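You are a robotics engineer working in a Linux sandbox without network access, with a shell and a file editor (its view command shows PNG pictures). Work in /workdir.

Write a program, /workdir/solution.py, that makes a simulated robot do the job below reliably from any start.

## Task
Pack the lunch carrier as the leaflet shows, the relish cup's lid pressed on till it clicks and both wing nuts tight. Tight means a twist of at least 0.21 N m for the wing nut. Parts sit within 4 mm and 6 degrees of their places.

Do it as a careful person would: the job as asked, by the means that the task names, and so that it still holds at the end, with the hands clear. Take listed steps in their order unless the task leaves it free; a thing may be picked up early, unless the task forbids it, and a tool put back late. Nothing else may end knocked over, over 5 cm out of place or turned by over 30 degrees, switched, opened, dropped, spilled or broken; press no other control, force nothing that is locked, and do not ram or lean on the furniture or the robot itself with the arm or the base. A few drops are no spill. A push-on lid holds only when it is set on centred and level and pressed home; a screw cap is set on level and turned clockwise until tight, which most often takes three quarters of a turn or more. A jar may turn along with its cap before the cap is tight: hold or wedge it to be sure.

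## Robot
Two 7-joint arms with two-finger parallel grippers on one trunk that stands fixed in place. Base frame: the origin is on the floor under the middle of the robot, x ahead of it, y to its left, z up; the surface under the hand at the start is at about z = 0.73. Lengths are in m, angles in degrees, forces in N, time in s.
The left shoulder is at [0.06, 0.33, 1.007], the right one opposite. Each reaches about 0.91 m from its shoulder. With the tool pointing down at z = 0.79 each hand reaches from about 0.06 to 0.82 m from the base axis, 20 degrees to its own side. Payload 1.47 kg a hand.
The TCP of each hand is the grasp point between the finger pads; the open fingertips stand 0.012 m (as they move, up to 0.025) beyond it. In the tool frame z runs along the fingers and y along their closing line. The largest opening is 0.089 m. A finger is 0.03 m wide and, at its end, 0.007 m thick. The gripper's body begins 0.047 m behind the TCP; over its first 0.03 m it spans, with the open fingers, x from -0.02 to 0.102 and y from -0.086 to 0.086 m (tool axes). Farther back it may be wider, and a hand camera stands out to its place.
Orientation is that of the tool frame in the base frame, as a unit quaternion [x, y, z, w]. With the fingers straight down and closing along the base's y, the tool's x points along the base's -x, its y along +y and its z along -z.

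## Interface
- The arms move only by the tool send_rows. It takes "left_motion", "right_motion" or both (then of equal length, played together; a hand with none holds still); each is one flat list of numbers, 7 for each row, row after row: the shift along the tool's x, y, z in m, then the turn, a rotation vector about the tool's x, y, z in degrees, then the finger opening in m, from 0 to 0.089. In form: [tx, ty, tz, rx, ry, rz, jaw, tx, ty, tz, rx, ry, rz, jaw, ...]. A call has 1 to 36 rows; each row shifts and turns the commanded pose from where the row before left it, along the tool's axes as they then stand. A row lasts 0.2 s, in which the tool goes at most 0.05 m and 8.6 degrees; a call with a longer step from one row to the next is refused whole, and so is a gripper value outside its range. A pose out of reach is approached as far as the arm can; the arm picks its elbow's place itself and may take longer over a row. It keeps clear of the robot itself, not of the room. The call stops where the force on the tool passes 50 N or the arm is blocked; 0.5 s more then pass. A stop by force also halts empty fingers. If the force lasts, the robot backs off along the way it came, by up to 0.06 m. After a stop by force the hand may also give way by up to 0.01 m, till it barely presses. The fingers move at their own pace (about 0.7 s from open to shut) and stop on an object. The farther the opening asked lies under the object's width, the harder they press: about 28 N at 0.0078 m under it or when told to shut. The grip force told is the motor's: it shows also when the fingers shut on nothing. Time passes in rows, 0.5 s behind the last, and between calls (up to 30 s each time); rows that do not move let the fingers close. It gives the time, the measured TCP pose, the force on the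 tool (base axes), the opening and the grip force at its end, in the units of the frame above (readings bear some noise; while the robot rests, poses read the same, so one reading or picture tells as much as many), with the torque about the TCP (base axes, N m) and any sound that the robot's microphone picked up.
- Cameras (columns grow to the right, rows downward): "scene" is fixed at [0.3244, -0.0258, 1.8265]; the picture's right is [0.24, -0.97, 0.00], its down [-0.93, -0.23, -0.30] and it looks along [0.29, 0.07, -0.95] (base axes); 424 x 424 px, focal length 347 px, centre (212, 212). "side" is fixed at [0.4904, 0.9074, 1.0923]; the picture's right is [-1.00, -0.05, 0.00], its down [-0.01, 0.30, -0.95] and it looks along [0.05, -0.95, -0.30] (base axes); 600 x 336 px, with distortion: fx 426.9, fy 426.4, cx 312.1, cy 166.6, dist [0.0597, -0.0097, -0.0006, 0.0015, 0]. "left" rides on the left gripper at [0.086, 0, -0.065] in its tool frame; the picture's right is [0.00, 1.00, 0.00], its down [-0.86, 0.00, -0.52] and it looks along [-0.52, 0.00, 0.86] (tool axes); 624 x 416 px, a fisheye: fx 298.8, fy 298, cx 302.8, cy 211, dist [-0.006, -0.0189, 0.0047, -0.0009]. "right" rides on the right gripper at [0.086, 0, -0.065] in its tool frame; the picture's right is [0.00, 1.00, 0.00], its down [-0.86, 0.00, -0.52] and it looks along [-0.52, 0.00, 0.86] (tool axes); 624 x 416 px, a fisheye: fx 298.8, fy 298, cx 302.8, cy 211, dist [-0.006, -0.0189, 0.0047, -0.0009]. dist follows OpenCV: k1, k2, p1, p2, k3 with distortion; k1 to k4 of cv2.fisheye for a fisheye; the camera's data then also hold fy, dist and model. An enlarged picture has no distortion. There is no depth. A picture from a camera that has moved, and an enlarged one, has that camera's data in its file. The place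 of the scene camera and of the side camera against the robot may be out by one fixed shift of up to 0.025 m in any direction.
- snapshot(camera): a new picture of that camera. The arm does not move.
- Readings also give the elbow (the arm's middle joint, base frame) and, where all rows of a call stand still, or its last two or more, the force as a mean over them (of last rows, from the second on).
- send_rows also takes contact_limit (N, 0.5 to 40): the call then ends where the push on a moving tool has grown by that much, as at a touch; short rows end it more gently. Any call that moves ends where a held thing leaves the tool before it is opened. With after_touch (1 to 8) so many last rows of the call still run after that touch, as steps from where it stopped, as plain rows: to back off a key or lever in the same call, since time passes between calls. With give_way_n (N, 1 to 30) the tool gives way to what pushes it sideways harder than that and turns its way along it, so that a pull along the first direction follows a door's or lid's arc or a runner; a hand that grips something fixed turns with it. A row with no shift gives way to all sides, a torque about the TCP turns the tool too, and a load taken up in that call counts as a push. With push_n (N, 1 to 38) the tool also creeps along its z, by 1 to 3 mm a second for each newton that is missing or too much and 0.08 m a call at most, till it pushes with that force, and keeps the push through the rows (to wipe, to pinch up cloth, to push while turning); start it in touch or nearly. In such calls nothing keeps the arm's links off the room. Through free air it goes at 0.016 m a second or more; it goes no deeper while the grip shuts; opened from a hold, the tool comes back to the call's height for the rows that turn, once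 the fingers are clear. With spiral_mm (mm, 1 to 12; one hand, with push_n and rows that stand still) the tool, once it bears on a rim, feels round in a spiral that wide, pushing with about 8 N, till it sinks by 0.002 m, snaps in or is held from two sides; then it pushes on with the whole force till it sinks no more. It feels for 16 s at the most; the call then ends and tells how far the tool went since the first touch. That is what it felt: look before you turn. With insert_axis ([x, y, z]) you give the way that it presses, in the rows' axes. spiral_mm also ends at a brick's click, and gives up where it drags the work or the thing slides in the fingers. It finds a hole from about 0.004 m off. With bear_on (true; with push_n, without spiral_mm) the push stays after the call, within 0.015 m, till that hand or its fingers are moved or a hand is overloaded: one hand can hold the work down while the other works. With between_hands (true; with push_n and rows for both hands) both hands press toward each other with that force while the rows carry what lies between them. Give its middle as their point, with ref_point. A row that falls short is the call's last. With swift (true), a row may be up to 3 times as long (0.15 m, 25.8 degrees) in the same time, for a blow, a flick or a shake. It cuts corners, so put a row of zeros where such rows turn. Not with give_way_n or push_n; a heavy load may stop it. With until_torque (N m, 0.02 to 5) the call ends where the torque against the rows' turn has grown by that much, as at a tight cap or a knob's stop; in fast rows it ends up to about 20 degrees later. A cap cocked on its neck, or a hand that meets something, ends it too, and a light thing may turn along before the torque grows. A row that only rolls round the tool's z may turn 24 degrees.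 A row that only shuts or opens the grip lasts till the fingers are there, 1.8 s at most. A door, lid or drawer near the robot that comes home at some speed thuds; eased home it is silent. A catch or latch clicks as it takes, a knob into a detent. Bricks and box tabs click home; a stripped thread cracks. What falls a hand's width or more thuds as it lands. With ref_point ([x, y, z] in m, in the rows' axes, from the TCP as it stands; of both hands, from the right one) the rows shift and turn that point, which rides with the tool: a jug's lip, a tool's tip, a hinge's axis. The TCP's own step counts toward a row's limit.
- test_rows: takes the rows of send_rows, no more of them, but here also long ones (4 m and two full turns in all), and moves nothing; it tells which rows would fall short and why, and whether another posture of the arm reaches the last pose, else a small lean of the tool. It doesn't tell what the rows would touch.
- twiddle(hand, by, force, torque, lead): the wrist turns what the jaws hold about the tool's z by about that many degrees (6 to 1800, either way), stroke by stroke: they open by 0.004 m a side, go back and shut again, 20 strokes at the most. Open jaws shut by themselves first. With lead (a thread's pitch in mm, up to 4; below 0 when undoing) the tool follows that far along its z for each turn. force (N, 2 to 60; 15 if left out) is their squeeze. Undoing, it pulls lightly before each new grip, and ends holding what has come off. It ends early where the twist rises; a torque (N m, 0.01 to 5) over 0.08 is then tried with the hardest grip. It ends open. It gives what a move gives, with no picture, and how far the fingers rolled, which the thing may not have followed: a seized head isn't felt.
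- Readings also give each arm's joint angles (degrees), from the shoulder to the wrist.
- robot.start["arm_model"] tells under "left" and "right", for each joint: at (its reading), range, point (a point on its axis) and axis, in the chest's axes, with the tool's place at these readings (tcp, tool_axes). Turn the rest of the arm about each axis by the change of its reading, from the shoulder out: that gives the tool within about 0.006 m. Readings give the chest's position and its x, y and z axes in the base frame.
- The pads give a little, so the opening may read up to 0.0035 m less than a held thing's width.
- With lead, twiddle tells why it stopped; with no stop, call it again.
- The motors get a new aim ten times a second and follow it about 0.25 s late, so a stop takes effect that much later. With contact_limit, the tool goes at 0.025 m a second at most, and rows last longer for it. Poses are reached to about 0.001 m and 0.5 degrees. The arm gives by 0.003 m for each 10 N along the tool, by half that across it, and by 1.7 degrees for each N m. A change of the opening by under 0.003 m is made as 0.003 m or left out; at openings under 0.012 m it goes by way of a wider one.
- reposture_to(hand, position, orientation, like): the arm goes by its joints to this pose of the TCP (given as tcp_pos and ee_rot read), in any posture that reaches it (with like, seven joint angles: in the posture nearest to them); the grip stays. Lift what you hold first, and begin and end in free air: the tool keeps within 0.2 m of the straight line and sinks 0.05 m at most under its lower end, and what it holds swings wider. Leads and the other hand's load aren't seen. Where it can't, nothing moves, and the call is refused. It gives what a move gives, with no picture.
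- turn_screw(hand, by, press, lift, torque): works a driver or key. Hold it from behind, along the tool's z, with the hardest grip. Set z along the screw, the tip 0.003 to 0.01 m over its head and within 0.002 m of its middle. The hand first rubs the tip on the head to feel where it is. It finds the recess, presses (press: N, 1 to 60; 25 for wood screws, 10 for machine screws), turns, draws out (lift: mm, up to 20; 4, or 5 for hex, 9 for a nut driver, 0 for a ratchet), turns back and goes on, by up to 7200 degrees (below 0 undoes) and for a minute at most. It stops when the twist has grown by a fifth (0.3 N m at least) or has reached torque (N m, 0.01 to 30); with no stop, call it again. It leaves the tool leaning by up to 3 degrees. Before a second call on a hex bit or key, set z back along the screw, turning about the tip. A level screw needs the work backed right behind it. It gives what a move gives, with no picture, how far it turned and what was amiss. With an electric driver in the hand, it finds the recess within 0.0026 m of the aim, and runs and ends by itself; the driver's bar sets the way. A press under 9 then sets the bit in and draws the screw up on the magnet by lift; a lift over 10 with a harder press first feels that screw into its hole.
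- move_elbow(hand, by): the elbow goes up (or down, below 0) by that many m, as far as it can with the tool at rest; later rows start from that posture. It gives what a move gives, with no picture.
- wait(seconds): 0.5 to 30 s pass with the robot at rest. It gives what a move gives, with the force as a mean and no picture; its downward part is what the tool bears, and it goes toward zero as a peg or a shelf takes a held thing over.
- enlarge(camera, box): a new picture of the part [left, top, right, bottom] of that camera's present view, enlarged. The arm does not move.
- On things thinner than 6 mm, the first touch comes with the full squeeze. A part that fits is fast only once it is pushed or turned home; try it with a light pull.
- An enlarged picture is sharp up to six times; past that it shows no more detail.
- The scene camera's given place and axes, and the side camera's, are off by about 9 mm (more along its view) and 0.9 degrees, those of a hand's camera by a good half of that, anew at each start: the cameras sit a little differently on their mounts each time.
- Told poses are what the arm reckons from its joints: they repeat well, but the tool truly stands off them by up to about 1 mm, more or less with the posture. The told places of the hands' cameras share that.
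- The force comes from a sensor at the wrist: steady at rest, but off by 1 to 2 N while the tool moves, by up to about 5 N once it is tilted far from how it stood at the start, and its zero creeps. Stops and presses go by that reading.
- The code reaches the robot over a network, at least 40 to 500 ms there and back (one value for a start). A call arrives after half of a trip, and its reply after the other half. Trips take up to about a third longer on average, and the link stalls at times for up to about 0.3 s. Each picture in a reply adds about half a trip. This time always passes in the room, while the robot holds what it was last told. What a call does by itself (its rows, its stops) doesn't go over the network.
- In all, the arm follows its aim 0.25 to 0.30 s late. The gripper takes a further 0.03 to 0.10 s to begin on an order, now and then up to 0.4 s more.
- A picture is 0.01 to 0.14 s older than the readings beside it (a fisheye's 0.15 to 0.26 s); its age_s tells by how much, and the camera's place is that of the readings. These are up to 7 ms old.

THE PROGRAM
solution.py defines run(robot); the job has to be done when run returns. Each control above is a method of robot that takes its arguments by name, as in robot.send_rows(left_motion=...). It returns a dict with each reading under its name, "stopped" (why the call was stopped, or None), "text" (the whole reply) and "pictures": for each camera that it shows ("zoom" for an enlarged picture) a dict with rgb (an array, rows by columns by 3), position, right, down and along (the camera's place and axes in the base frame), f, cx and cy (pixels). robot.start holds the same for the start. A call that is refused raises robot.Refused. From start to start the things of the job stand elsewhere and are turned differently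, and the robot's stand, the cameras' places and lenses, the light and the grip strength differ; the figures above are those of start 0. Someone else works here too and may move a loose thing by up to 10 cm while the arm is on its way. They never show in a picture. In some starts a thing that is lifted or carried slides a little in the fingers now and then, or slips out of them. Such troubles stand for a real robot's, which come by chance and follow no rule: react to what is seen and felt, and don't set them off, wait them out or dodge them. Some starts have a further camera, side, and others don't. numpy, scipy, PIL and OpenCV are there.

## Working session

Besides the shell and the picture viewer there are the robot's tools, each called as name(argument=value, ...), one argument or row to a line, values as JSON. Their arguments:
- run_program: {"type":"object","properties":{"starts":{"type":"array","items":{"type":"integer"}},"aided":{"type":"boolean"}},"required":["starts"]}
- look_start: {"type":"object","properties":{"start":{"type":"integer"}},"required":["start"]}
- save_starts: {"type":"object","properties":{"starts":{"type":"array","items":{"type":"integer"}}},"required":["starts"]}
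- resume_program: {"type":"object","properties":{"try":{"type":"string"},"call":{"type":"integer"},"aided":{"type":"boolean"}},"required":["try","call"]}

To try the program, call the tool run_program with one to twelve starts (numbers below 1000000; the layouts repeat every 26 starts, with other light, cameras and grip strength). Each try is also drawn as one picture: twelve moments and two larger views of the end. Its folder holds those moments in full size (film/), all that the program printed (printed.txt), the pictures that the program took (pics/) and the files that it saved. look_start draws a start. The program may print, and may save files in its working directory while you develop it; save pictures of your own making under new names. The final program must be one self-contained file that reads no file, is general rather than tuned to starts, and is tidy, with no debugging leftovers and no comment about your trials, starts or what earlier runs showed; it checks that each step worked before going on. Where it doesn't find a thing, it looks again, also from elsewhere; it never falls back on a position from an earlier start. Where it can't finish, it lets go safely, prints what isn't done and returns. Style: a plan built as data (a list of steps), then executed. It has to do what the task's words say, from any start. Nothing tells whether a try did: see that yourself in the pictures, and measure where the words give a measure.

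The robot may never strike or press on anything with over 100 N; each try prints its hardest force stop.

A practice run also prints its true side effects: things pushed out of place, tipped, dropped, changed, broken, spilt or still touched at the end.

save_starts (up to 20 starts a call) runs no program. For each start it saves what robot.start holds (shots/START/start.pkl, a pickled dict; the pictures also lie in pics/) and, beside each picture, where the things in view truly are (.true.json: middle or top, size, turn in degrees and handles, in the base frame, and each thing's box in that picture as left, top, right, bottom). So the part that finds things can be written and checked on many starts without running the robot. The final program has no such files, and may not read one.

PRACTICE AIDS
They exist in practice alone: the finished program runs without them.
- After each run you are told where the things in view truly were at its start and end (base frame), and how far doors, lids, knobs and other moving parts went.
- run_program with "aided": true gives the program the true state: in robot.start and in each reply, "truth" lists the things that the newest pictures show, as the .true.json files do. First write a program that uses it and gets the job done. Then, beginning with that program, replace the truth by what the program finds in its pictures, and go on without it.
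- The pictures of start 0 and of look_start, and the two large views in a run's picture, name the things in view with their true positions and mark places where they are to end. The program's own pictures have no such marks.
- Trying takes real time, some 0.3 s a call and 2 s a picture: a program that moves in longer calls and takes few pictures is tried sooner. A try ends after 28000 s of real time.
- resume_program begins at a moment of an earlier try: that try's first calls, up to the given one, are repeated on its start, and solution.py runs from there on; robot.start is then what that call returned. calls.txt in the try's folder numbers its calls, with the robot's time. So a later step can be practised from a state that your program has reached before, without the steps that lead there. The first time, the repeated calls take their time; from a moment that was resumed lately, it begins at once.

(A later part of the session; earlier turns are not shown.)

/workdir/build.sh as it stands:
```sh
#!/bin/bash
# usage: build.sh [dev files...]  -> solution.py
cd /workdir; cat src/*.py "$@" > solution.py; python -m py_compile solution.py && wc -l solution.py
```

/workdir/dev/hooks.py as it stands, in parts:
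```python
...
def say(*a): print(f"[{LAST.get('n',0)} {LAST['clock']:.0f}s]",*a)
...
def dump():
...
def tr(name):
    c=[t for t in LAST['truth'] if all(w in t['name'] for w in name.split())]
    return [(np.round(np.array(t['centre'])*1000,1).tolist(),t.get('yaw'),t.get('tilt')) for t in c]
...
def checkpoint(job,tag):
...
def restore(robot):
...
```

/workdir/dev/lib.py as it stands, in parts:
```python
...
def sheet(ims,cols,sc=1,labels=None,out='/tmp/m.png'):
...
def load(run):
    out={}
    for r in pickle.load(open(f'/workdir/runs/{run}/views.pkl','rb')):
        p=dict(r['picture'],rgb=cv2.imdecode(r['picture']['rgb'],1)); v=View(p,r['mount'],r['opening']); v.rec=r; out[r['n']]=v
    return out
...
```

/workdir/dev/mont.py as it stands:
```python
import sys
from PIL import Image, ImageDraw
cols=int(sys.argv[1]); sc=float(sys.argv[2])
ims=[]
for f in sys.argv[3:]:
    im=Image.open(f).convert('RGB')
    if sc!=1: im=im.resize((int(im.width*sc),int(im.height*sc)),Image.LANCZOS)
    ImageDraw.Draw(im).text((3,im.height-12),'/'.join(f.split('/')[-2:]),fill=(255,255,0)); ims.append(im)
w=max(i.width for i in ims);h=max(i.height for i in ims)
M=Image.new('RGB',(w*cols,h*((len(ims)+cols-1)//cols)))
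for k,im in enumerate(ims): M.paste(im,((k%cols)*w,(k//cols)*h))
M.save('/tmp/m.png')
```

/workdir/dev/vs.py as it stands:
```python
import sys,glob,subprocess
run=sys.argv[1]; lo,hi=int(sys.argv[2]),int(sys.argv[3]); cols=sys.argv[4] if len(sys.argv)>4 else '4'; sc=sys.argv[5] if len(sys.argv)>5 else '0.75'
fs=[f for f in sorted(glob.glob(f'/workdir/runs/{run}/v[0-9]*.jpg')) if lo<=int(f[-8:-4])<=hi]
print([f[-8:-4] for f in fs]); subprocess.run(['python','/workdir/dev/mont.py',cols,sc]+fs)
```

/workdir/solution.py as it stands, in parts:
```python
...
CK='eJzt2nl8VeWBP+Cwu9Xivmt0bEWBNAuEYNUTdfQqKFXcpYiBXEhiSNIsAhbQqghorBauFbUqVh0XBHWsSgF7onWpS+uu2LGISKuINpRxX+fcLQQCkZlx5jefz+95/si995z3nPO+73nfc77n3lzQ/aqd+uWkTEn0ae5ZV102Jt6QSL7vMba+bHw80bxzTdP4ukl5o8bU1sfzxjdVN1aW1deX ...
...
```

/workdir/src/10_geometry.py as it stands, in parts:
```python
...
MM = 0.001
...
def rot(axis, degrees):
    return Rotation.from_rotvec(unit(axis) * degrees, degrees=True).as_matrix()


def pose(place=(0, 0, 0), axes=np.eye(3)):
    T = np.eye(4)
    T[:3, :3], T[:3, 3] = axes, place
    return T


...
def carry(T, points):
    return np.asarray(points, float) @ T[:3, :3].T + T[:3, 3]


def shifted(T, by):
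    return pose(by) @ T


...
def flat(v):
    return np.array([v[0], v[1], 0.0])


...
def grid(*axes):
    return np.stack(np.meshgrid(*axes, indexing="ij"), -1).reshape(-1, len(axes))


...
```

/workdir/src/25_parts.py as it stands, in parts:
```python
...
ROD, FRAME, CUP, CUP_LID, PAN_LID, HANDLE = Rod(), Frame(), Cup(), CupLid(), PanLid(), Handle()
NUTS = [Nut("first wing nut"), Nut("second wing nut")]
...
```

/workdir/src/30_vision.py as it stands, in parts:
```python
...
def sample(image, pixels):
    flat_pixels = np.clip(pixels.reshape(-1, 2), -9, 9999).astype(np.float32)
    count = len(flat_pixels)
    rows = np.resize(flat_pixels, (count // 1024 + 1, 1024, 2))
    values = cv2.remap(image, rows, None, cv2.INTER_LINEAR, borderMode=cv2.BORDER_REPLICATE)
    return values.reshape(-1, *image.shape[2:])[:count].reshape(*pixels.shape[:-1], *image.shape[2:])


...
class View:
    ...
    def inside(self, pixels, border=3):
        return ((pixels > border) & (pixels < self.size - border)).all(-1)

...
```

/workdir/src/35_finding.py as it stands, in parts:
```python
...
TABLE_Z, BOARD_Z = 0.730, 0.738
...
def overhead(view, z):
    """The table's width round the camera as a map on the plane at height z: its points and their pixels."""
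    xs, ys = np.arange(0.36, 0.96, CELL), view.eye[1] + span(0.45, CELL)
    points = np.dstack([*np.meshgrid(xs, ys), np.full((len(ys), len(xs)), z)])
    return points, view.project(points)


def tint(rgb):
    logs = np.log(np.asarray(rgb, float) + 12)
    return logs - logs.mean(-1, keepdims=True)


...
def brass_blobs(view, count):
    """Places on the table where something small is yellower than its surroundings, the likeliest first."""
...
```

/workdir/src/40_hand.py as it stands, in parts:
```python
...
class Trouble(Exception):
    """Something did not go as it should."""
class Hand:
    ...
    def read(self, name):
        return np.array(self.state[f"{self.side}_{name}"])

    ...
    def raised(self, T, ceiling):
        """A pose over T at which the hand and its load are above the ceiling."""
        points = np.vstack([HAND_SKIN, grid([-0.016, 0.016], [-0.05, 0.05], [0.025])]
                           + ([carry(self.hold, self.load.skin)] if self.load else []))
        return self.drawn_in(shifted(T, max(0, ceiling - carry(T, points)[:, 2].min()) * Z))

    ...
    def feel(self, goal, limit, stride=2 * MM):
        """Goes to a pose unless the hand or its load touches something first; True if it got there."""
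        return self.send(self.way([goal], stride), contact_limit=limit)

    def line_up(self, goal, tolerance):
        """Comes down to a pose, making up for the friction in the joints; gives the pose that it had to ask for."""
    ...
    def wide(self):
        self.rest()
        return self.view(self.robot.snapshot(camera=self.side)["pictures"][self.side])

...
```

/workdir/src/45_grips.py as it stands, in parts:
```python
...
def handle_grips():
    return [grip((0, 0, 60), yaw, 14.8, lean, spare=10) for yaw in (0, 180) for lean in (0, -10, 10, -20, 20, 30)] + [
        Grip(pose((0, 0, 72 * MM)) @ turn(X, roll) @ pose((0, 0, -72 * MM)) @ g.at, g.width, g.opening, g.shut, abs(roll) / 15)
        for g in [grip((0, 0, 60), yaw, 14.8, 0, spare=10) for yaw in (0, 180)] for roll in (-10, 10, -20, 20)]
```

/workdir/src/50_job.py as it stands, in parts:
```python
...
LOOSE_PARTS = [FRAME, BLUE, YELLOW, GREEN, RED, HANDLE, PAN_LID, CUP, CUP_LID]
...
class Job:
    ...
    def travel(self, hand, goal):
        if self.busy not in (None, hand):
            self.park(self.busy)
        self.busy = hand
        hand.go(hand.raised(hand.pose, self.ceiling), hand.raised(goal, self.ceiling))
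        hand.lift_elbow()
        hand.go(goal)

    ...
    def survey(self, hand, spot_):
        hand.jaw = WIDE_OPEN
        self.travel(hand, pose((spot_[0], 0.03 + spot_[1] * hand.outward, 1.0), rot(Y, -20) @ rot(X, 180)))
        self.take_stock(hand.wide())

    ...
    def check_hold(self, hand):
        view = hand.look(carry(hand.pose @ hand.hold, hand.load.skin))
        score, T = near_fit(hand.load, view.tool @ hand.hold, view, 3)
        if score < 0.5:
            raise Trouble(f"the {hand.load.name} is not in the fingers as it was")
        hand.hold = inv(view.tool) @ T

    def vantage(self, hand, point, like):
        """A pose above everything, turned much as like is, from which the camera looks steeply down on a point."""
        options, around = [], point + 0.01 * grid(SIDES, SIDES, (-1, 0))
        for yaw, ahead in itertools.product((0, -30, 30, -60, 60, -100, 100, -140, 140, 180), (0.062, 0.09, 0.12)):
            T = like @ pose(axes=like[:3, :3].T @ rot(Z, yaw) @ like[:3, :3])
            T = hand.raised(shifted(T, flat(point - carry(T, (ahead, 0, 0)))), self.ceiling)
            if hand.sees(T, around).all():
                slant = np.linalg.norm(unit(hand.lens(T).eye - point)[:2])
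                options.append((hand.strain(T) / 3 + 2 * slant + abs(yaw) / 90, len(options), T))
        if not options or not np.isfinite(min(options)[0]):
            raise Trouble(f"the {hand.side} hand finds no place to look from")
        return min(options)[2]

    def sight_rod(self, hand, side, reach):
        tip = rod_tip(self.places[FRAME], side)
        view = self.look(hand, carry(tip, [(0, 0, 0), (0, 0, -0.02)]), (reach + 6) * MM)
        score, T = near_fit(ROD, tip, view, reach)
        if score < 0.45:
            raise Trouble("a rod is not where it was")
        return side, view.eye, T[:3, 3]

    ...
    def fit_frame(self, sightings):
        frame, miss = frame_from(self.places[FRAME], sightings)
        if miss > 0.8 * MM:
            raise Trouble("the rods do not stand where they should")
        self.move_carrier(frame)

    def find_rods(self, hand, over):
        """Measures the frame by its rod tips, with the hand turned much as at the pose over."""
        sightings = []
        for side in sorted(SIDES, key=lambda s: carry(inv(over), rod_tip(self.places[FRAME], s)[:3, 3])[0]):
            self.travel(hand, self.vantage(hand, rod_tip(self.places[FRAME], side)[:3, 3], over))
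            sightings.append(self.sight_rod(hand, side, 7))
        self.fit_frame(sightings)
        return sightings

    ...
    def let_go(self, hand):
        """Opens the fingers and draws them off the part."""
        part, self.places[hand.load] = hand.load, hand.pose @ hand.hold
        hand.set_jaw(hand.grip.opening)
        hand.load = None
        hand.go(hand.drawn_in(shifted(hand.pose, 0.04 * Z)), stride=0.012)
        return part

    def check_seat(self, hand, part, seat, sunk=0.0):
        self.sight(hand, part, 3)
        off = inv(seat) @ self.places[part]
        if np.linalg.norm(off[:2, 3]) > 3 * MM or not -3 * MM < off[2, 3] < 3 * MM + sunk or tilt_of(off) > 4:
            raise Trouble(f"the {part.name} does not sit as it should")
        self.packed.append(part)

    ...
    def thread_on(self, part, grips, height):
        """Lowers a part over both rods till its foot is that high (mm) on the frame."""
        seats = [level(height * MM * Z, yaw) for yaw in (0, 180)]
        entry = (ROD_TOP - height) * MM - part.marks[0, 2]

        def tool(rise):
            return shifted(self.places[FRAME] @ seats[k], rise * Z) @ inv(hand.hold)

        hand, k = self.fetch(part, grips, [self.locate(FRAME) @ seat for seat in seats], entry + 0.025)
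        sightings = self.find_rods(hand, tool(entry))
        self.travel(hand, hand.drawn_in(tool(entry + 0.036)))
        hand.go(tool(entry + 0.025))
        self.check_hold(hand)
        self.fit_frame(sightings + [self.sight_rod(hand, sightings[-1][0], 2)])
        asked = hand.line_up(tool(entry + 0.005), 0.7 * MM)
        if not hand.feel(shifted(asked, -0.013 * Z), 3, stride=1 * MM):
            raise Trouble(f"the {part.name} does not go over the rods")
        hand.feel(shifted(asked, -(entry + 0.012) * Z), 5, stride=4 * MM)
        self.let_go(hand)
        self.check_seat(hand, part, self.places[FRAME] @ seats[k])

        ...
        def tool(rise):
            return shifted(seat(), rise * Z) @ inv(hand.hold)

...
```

resume_program(
  try="012_start6",
  call=203,
  aided=true,
)

```text
start 6: the program ran to its end; ended at 578 s after 174 calls; force stops 0; side effects: lc handle is still touched; picture: runs/014_start6/film.png
truly, at the start (base frame, m): carrier frame middle [0.59, 0.013, 0.83], turned -83.0 degrees; blue lunch pan middle [0.588, -0.349, 0.759], turned 91.0 degrees; yellow lunch pan middle [0.51, 0.429, 0.759], turned 137.0 degrees; green lunch pan middle [0.53, -0.188, 0.759], turned 178.0 degrees; red lunch pan middle [0.56, 0.23, 0.759], turned 0.0 degrees; relish cup middle [0.77, 0.29, 0.75], turned -90.0 degrees; lunch pan lid middle [0.733, 0.385, 0.751], turned -90.0 degrees; carrier handle middle [0.735, -0.21, 0.778], turned -90.0 degrees; relish cup lid middle [0.735, 0.188, 0.744], turned -90.0 degrees; wing nut middle [0.649, -0.225, 0.745], turned -40.0 degrees; wing nut middle [0.76, -0.365, 0.747], turned -90.0 degrees; parts board middle [0.63, 0.305, 0.734], turned -90.0 degrees
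truly, at the end (base frame, m): carrier frame middle [0.59, 0.013, 0.83], turned -83.0 degrees; blue lunch pan middle [0.591, 0.012, 0.757], turned -83.0 degrees; yellow lunch pan middle [0.59, 0.013, 0.795], turned -82.0 degrees; green lunch pan middle [0.591, 0.013, 0.833], turned -83.0 degrees; red lunch pan middle [0.591, 0.012, 0.871], turned -82.0 degrees; relish cup middle [0.592, 0.012, 0.871], turned 30.0 degrees; lunch pan lid middle [0.592, 0.012, 0.9], turned 170.0 degrees; carrier handle middle [0.733, -0.211, 0.802], turned -90.0 degrees; relish cup lid middle [0.592, 0.012, 0.88], turned -30.0 degrees; wing nut middle [0.648, -0.224, 0.745], turned -40.0 degrees; wing nut middle [0.76, -0.365, 0.747], turned -90.0 degrees; parts board middle [0.63, -0.265, 0.734], turned -90.0 degrees; parts board middle [0.63, 0.305, 0.734], turned -90.0 degrees; lunch carrier leaflet middle [0.958, 0.14, 0.863], turned -98.0 degrees; glass cloth middle [1.165, -0.192, 0.881], its own corners [[1.263, -0.255, 0.779], [1.087, -0.117, 0.777], [1.076, -0.129, 0.779], [1.245, -0.271, 0.78]], 13% lying open
truly, parts that move: second towel arm turns from 0 (shut) to 122 (open) degrees: 77 at the start, 77 to 77 on the way, 77 at the end
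871.0], 30.0, 0), ([592.0, 13.0, 881.0], -30.0, 0)]
[276 444s] checkpoint cuplid 276
[281 450s] sight relish cup lid [592.2  12.5 873.8] y60.2 t0.2 q0.91
[284 455s] lined [-0.6 -0.3  0.2] asked [0. 0. 0.]
[285 458s] feel False tool [591.8  12.3 910.7] y-60.1 t179.8 F [-0.1 -0.4  0.2]
[285 458s] touch l [591.8  12.3 910.7] y-60.1 t179.8 lag [0. 0. 0.] F [-0.1 -0.4  0.2] M [ 0.05 -0.01  0.01] jaw 0.0 20.2
[287 460s] press 0.9105 [ 0.1 -0.4  2.2]
[289 462s] press 0.9105 [ 0.  -0.4  3.5]
[291 464s] press 0.9104 [-0.2 -0.5  4.7]
[293 466s] press 0.9103 [-0.1 -0.5  5.7]
[295 468s] press 0.9102 [-1.2  0.2  7.4]
[297 470s] press 0.9102 [-0.8 -0.1  8.4]
[299 472s] press 0.9102 [-0.8 -0.1  9.4]
[301 474s] press 0.9102 [-0.6 -0.2  9.6]
[303 476s] press 0.9102 [-0.5 -0.3 10.4]
[305 478s] press 0.9101 [-0.6 -0.3 11.4]
[307 480s] press 0.9097 [-0.7  0.1 12.9]
[308 481s] SOUND ['heard: snap'] []
[310 483s] press 0.9088 [-1.   0.1 13.4]
[312 485s] press 0.9088 [-0.1 -0.4 13.8]
[316 490s] press 0.909 [-0.1 -0.5 15.3]
[320 493s] sight relish cup lid [592.5  12.  872.8] y60.2 t0.1 q0.91
[320 493s] truth [([592.0, 12.0, 871.0], 30.0, 0), ([592.0, 12.0, 880.0], -30.0, 0)]
[320 493s] checkpoint pressed 320
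[320 493s] == pan lid left grip [ 0.   0.  35.4] y80.0 t180.0 at [735.6 384.5 738. ] y-0.0 t0.9
[324 504s] sight pan lid [733.9 385.5 737.3] y0.0 t0.4 q0.96
[328 508s] sight pan lid [733.8 384.9 737.2] y0.0 t0.4 q0.95
[330 512s] feel True tool [733.6 385.1 774.2] y79.7 t179.6 F [ 0.1 -0.5 -0.3]
[335 517s] hold vs plan [-0.  -0.4 -1.8 -0.1  0.  -0.2] q0.89 jaw 24.4 23.5
[343 530s] sight red pan [592.6  12.4 850.2] y-82.7 t0.6 q0.79
[348 536s] hold vs plan [-0.1 -0.5 -1.8 -0.1  0.  -0.2] q0.91 jaw 24.4 23.8
[349 536s] sight red pan [592.4  12.1 849.9] y-82.6 t0.6 q0.80
[355 544s] lined [ 0.   0.2 -0.3] asked [0. 0. 0.]
[356 547s] feel False load [593.1  12.2 886. ] y-100.1 t0.4 F [ 0.  -0.1  0.1]
[360 551s] sight pan lid [593.4  11.8 885.9] y-100.1 t0.4 q0.94
[360 551s] truth [([592.0, 12.0, 900.0], 170.0, 0)]
[360 551s] checkpoint panlid 360
[360 551s] == handle right grip [ 0.  -0.  84.5] y-0.0 t180.0 at [ 737.7 -209.6  736.4] y89.9 t1.5
[367 566s] sight handle [ 736.1 -210.1  737.6] y89.9 t0.3 q0.86
[371 570s] sight handle [ 736.  -210.4  737. ] y89.9 t0.3 q0.87
[373 574s] feel True tool [ 734.4 -210.2  819.9] y89.8 t179.5 F [0.  0.3 0.1]
[377 578s] hold vs plan [-0.1 -1.3  0.6 -0.6  0.5  0. ] q0.87 jaw 14.7 26.0
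[377 578s] TROUBLE the right hand finds no place to look from
```

```bash
cd /workdir; sed -n 9,60p runs/014_start6/printed.txt | cut -c1-200 | head -32
```

```text
[235 386s] lined [-0.1 -0.5 -0.1] asked [0.4 1.  0.6]
[236 389s] feel False load [591.   12.5 858.3] y120.0 t0.1 F [-0.1 -0.5  0. ]
[241 394s] sight relish cup [591.2  11.9 858.3] y120.0 t0.1 q0.92
[241 394s] truth [([591.0, 12.0, 871.0], 30.0, 0), ([735.0, 188.0, 744.0], -90.0, 0)]
[241 394s] checkpoint cup 241
[241 394s] == relish cup lid left grip [ 0.  -0.  24.6] y-80.0 t180.0 at [736.8 187.1 736.6] y0.0 t1.0
[246 403s] sight relish cup lid [735.5 187.8 736.6] y-0.0 t0.1 q0.83
[249 405s] sight relish cup lid [735.3 187.8 736.6] y-0.0 t0.2 q0.83
[251 411s] feel True tool [735.4 187.3 761.8] y-80.3 t179.7 F [-0.2 -0.2 -0.3]
[256 416s] hold vs plan [-0.2  0.8 -0.2  0.4  0.4  0.3] q0.76 jaw 52.0 18.2
[261 425s] sight relish cup [591.8  12.  857.9] y120.0 t0.3 q0.93
[264 428s] hold vs plan [-0.2  0.8 -0.3  0.5  0.5  0.3] q0.79 jaw 52.0 17.1
[265 428s] sight relish cup [591.6  11.9 857.7] y120.0 t0.4 q0.91
[270 435s] lined [0.2 0.4 1. ] asked [-0.4  0.2 -0.1]
[271 439s] feel False load [591.9  12.1 873.8] y60.2 t0.1 F [-0.2 -0.6  0.6]
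[276 444s] sight relish cup lid [592.4  12.3 873.8] y60.2 t0.3 q0.94
[276 444s] truth [([592.0, 13.0, 871.0], 30.0, 0), ([592.0, 13.0, 881.0], -30.0, 0)]
[276 444s] checkpoint cuplid 276
[281 450s] sight relish cup lid [592.2  12.5 873.8] y60.2 t0.2 q0.91
[284 455s] lined [-0.6 -0.3  0.2] asked [0. 0. 0.]
[285 458s] feel False tool [591.8  12.3 910.7] y-60.1 t179.8 F [-0.1 -0.4  0.2]
[285 458s] touch l [591.8  12.3 910.7] y-60.1 t179.8 lag [0. 0. 0.] F [-0.1 -0.4  0.2] M [ 0.05 -0.01  0.01] jaw 0.0 20.2
[287 460s] press 0.9105 [ 0.1 -0.4  2.2]
[289 462s] press 0.9105 [ 0.  -0.4  3.5]
[291 464s] press 0.9104 [-0.2 -0.5  4.7]
[293 466s] press 0.9103 [-0.1 -0.5  5.7]
[295 468s] press 0.9102 [-1.2  0.2  7.4]
[297 470s] press 0.9102 [-0.8 -0.1  8.4]
[299 472s] press 0.9102 [-0.8 -0.1  9.4]
[301 474s] press 0.9102 [-0.6 -0.2  9.6]
[303 476s] press 0.9102 [-0.5 -0.3 10.4]
[305 478s] press 0.9101 [-0.6 -0.3 11.4]
```

```bash
cd /workdir && python - <<'EOF'
p='src/50_job.py'; s=open(p).read()
s=s.replace('''        for yaw, ahead in itertools.product((0, -30, 30, -60, 60, -100, 100, -140, 140, 180), (0.062, 0.09, 0.12)):
            T = like @ pose(axes=like[:3, :3].T @ rot(Z, yaw) @ like[:3, :3])
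            T = hand.raised(shifted(T, flat(point - carry(T, (ahead, 0, 0)))), self.ceiling)
''','''        for yaw, ahead, aside in grid((0, -30, 30, -60, 60, -100, 100, -140, 140, 180), (0.062, 0.1), (0, -0.045, 0.045)):
            T = pose(like[:3, 3], rot(Z, yaw) @ like[:3, :3])
            T = hand.raised(shifted(T, flat(point - carry(T, (ahead, aside, 0)))), self.ceiling)
''')
open(p,'w').write(s)
EOF
cat > dev/x4.py <<'EOF'


def run(robot):
    job=restore(robot)
    try:
        job.thread_on(HANDLE,handle_grips(),152); say('truth',tr('handle')); checkpoint(job,'handle')
        hand=job.busy
        for y in (-0.29,-0.2):
            job.survey(hand,(0.62,-y)); say([ (b*1000).round() for b in brass_blobs(hand.wide(),6)])
    except Trouble as e: say('TROUBLE',e)
    finally: dump()
EOF
./build.sh dev/hooks.py runs/014_start6/ck_360.txt dev/x4.py
```

```text
1305 solution.py
```

resume_program(
  try="014_start6",
  call=360,
  aided=true,
)

```text
start 6: the program ran to its end; ended at 603 s after 34 calls; force stops 0; side effects: lc handle is still touched; picture: runs/015_start6/film.png
truly, at the start (base frame, m): carrier frame middle [0.59, 0.013, 0.83], turned -83.0 degrees; blue lunch pan middle [0.588, -0.349, 0.759], turned 91.0 degrees; yellow lunch pan middle [0.51, 0.429, 0.759], turned 137.0 degrees; green lunch pan middle [0.53, -0.188, 0.759], turned 178.0 degrees; red lunch pan middle [0.56, 0.23, 0.759], turned 0.0 degrees; relish cup middle [0.77, 0.29, 0.75], turned -90.0 degrees; lunch pan lid middle [0.733, 0.385, 0.751], turned -90.0 degrees; carrier handle middle [0.735, -0.21, 0.778], turned -90.0 degrees; relish cup lid middle [0.735, 0.188, 0.744], turned -90.0 degrees; wing nut middle [0.649, -0.225, 0.745],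 turned -40.0 degrees; wing nut middle [0.76, -0.365, 0.747], turned -90.0 degrees; parts board middle [0.63, 0.305, 0.734], turned -90.0 degrees
truly, at the end (base frame, m): carrier frame middle [0.59, 0.013, 0.83], turned -83.0 degrees; blue lunch pan middle [0.591, 0.012, 0.757], turned -83.0 degrees; yellow lunch pan middle [0.59, 0.013, 0.795], turned -82.0 degrees; green lunch pan middle [0.591, 0.013, 0.833], turned -83.0 degrees; red lunch pan middle [0.591, 0.012, 0.871], turned -82.0 degrees; relish cup middle [0.592, 0.012, 0.871], turned 30.0 degrees; lunch pan lid middle [0.592, 0.012, 0.9], turned 170.0 degrees; carrier handle middle [0.591, 0.013, 0.968], turned 97.0 degrees; relish cup lid middle [0.592, 0.012, 0.88], turned -30.0 degrees; wing nut middle [0.648, -0.224, 0.745], turned -40.0 degrees; parts board middle [0.63, -0.265, 0.734], turned -90.0 degrees; parts board middle [0.63, 0.305, 0.734], turned -90.0 degrees; lunch carrier leaflet middle [0.958, 0.14, 0.863], turned -98.0 degrees
truly, parts that move: second towel arm turns from 0 (shut) to 122 (open) degrees: 77 at the start, 77 to 77 on the way, 77 at the end
[360 0s] == handle right grip [ 0.  -0.  84.5] y-0.0 t180.0 at [ 737.7 -209.6  736.4] y89.9 t1.5
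[368 567s] sight handle [ 736.4 -209.9  737.8] y89.9 t0.4 q0.87
[371 570s] sight handle [ 735.9 -210.4  737.1] y89.9 t0.2 q0.86
[373 574s] feel True tool [ 734.7 -210.2  820.1] y89.6 t179.6 F [-0.3  0.2  0.3]
[378 579s] hold vs plan [ 2.6 -2.4 -3.3 -2.1 -3.3  0.4] q0.86 jaw 15.2 25.8
[387 596s] frame [591.6  13.  729.9] y97.2 t0.0 miss 0.01
[393 602s] hold vs plan [ 1.1 -2.5 -0.3 -1.9 -1.   0.4] q0.85 jaw 14.7 25.5
[394 602s] TROUBLE a rod is not where it was
```

```bash
cd /workdir; python dev/vs.py 015_start6 360 500 4 0.75
```

```text
['0368', '0371', '0378', '0383', '0387', '0393', '0394']
```

View /tmp/m.png

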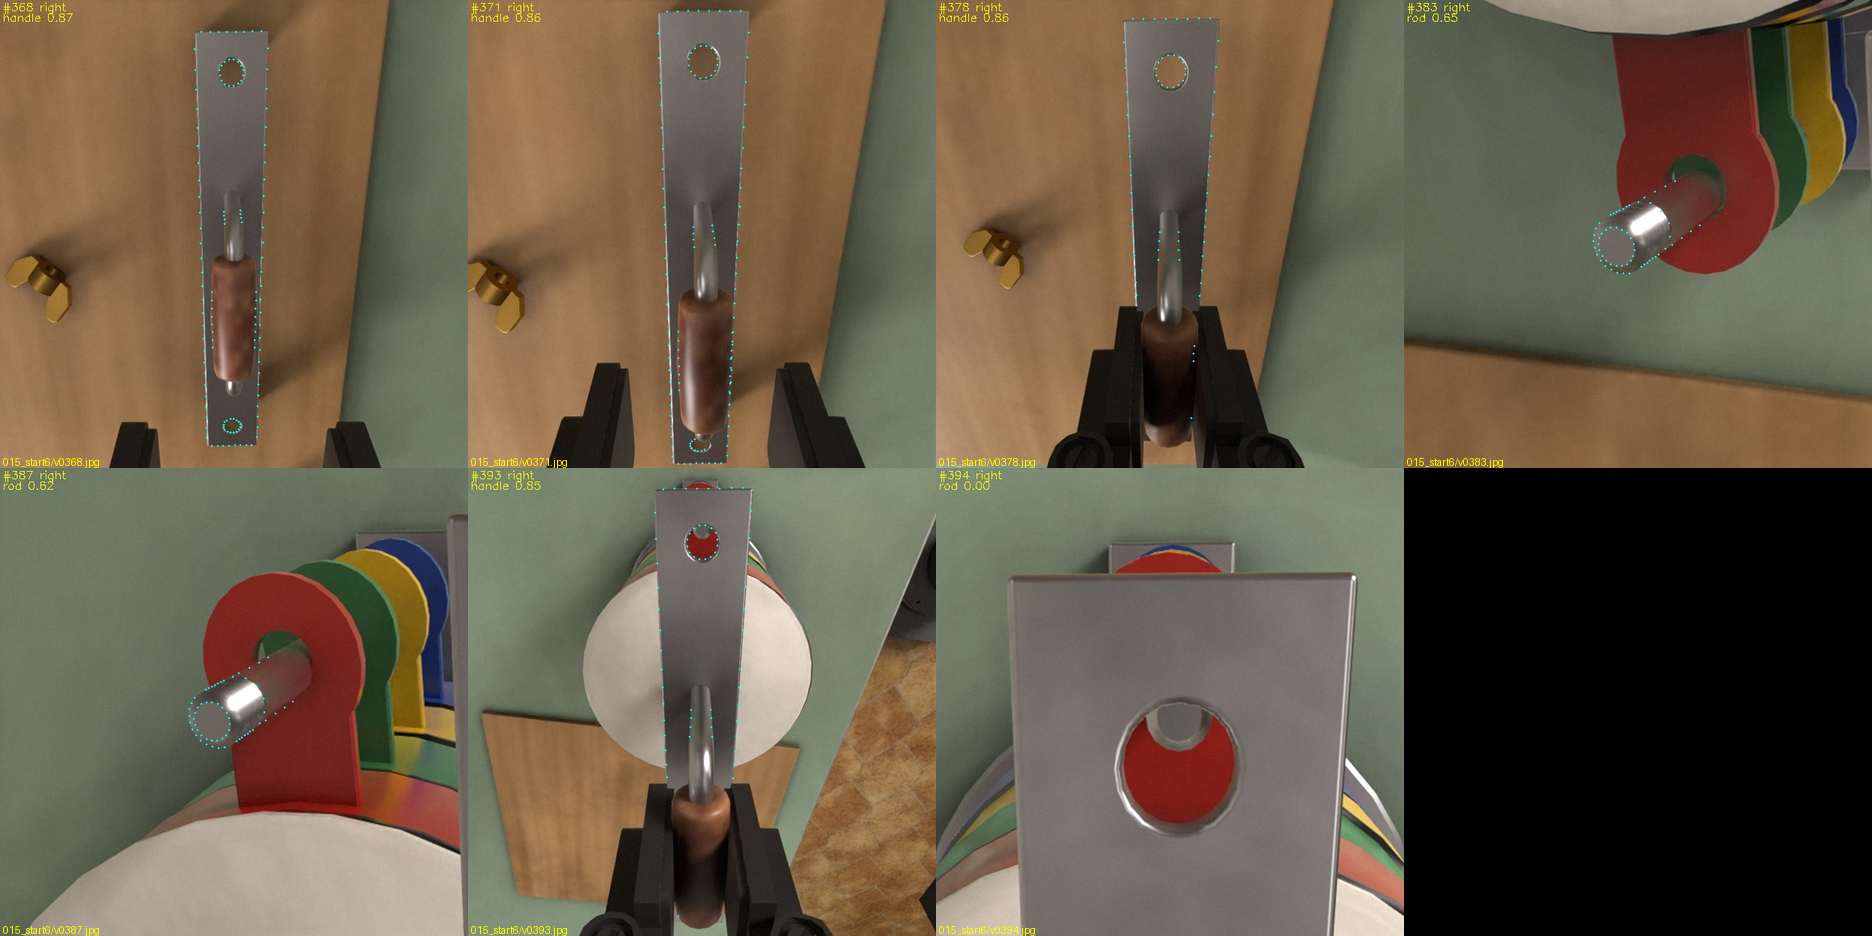

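```bash
cd /workdir && python - <<'EOF'
p='src/50_job.py'; s=open(p).read()
a=s.index("        sightings = self.find_rods(hand, tool(entry))"); b=s.index("        self.let_go(hand)\n        self.check_seat(hand, part, self.places[FRAME]")
s=s[:a]+'''        near = self.find_rods(hand, tool(entry))
        self.travel(hand, hand.raised(tool(entry), self.ceiling))
        self.check_hold(hand)
        if not hand.feel(tool(entry + 0.011), 5, stride=5 * MM):
            raise Trouble(f"the {part.name} met something over the rods")
        asked = hand.line_up(tool(entry + 0.005), 0.7 * MM)
        if not hand.feel(shifted(asked, -0.017 * Z), 3, stride=1 * MM):
            raise Trouble(f"the {part.name} does not go over the rods")
        self.sight_rod(hand, near, 2)
        hand.feel(shifted(asked, -(entry + 0.012) * Z), 5, stride=4 * MM)
'''+s[b:]
s=s.replace('''        self.fit_frame(sightings)
        return sightings''','''        self.fit_frame(sightings)
        return side''')
open(p,'w').write(s)
EOF
./build.sh dev/hooks.py runs/014_start6/ck_360.txt dev/x4.py
```

```text
1306 solution.py
```

resume_program(
  try="014_start6",
  call=360,
  aided=true,
)

```text
start 6: the program ran to its end; ended at 624 s after 52 calls; force stops 0; side effects: none; picture: runs/016_start6/film.png
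truly, at the start (base frame, m): carrier frame middle [0.59, 0.013, 0.83], turned -83.0 degrees; blue lunch pan middle [0.588, -0.349, 0.759], turned 91.0 degrees; yellow lunch pan middle [0.51, 0.429, 0.759], turned 137.0 degrees; green lunch pan middle [0.53, -0.188, 0.759], turned 178.0 degrees; red lunch pan middle [0.56, 0.23, 0.759], turned 0.0 degrees; relish cup middle [0.77, 0.29, 0.75], turned -90.0 degrees; lunch pan lid middle [0.733, 0.385, 0.751], turned -90.0 degrees; carrier handle middle [0.735, -0.21, 0.778], turned -90.0 degrees; relish cup lid middle [0.735, 0.188, 0.744], turned -90.0 degrees; wing nut middle [0.649, -0.225, 0.745], turned -40.0 degrees; wing nut middle [0.76, -0.365, 0.747], turned -90.0 degrees; parts board middle [0.63, 0.305, 0.734], turned -90.0 degrees
truly, at the end (base frame, m): carrier frame middle [0.59, 0.013, 0.83], turned -83.0 degrees; blue lunch pan middle [0.591, 0.012, 0.757], turned -83.0 degrees; yellow lunch pan middle [0.59, 0.013, 0.795], turned -82.0 degrees; green lunch pan middle [0.591, 0.013, 0.833], turned -83.0 degrees; red lunch pan middle [0.591, 0.012, 0.871], turned -83.0 degrees; lunch pan lid middle [0.592, 0.012, 0.9], turned 170.0 degrees; carrier handle middle [0.591, 0.012, 0.925], turned -83.0 degrees; wing nut middle [0.648, -0.224, 0.745], turned -40.0 degrees; wing nut middle [0.76, -0.365, 0.747], turned -90.0 degrees; parts board middle [0.63, -0.265, 0.734], turned -90.0 degrees; parts board middle [0.63, 0.305, 0.734], turned -90.0 degrees
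truly, parts that move: second towel arm turns from 0 (shut) to 122 (open) degrees: 77 at the start, 77 to 77 on the way, 77 at the end
[360 0s] == handle right grip [ 0.  -0.  84.5] y-0.0 t180.0 at [ 737.7 -209.6  736.4] y89.9 t1.5
[367 566s] sight handle [ 736.1 -210.3  737.4] y89.9 t0.2 q0.87
[371 570s] sight handle [ 736.6 -210.4  736.7] y90.2 t0.6 q0.86
[373 574s] feel True tool [ 735.  -210.1  820.1] y90.2 t179.3 F [0.1 0.4 0. ]
[377 578s] hold vs plan [ 0.7 -1.   0.8 -0.4 -0.3 -0.3] q0.89 jaw 15.2 25.7
[385 589s] frame [591.8  12.9 729.8] y97.1 t0.0 miss 0.13
[389 593s] hold vs plan [-0.1 -1.7 -1.4 -1.   1.4 -0.2] q0.79 jaw 15.2 26.6
[390 596s] feel True load [591.   13.3 908.5] y97.2 t0.4 F [-0.1  0.4 -0.8]
[394 601s] lined [-0.2 -0.3 -0.4] asked [ 0.1 -0.6  1.1]
[395 605s] feel True load [592.1  12.8 885.8] y97.1 t0.3 F [ 0.   0.4 -1. ]
[398 608s] feel False load [591.7  13.3 881.4] y97.2 t0.3 F [0.2 0.6 0.4]
[402 612s] sight handle [592.5  11.9 883.2] y97.6 t0.7 q0.76
[402 612s] truth [([591.0, 12.0, 925.0], -83.0, 0)]
[402 612s] checkpoint handle 402
[407 619s] [array([557.,   1., 745.]), array([587., -23., 745.]), array([537.,  16., 745.]), array([633.,  35., 745.]), array([885., 118., 745.]), array([486., 115., 745.])]
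[412 624s] [array([588., -42., 745.]), array([596., -16., 745.]), array([617.,  -4., 745.]), array([633.,  14., 745.]), array([884., 110., 745.]), array([551., -12., 745.])]
```

```bash
cd /workdir; python dev/vs.py 016_start6 390 500 3 1
```

```text
['0397', '0402', '0406', '0407', '0411', '0412']
```

View /tmp/m.png

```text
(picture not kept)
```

```bash
cd /workdir && ls runs | tail -3 && cat > /tmp/a.py <<'EOF'
exec(open('/workdir/dev/lib.py').read())
import base64,zlib
exec(open('/workdir/runs/016_start6/ck_402.txt').read()); d=pickle.loads(zlib.decompress(base64.b64decode(CK))); parts={p.name:p for p in LOOSE_PARTS+NUTS}
V=load('016_start6'); ims=[]
for n in (407,412):
    v=V[n]; points,pixels=overhead(v,BOARD_Z+7*MM)
    rgb=sample(v.rgb,pixels)
    yellow = tint(sample(cv2.GaussianBlur(v.rgb, (0, 0), 0.8), pixels)) @ (0.3, 0.7, -1.0)
    levels = np.clip(80 * yellow + 80, 0, 255).astype(np.uint8)
    ground = cv2.morphologyEx(cv2.medianBlur(levels, 5), cv2.MORPH_OPEN, cv2.getStructuringElement(cv2.MORPH_ELLIPSE, (21, 21)))
    sc = cv2.GaussianBlur((levels.astype(np.float32) - ground) * v.inside(pixels, 8), (0, 0), 4)
    ims+=[rgb,np.dstack([levels]*3),np.dstack([np.clip(sc*10,0,255).astype(np.uint8)]*3)]
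sheet(ims,6,.75)
EOF
python /tmp/a.py
```

```text
014_start6
015_start6
016_start6
```

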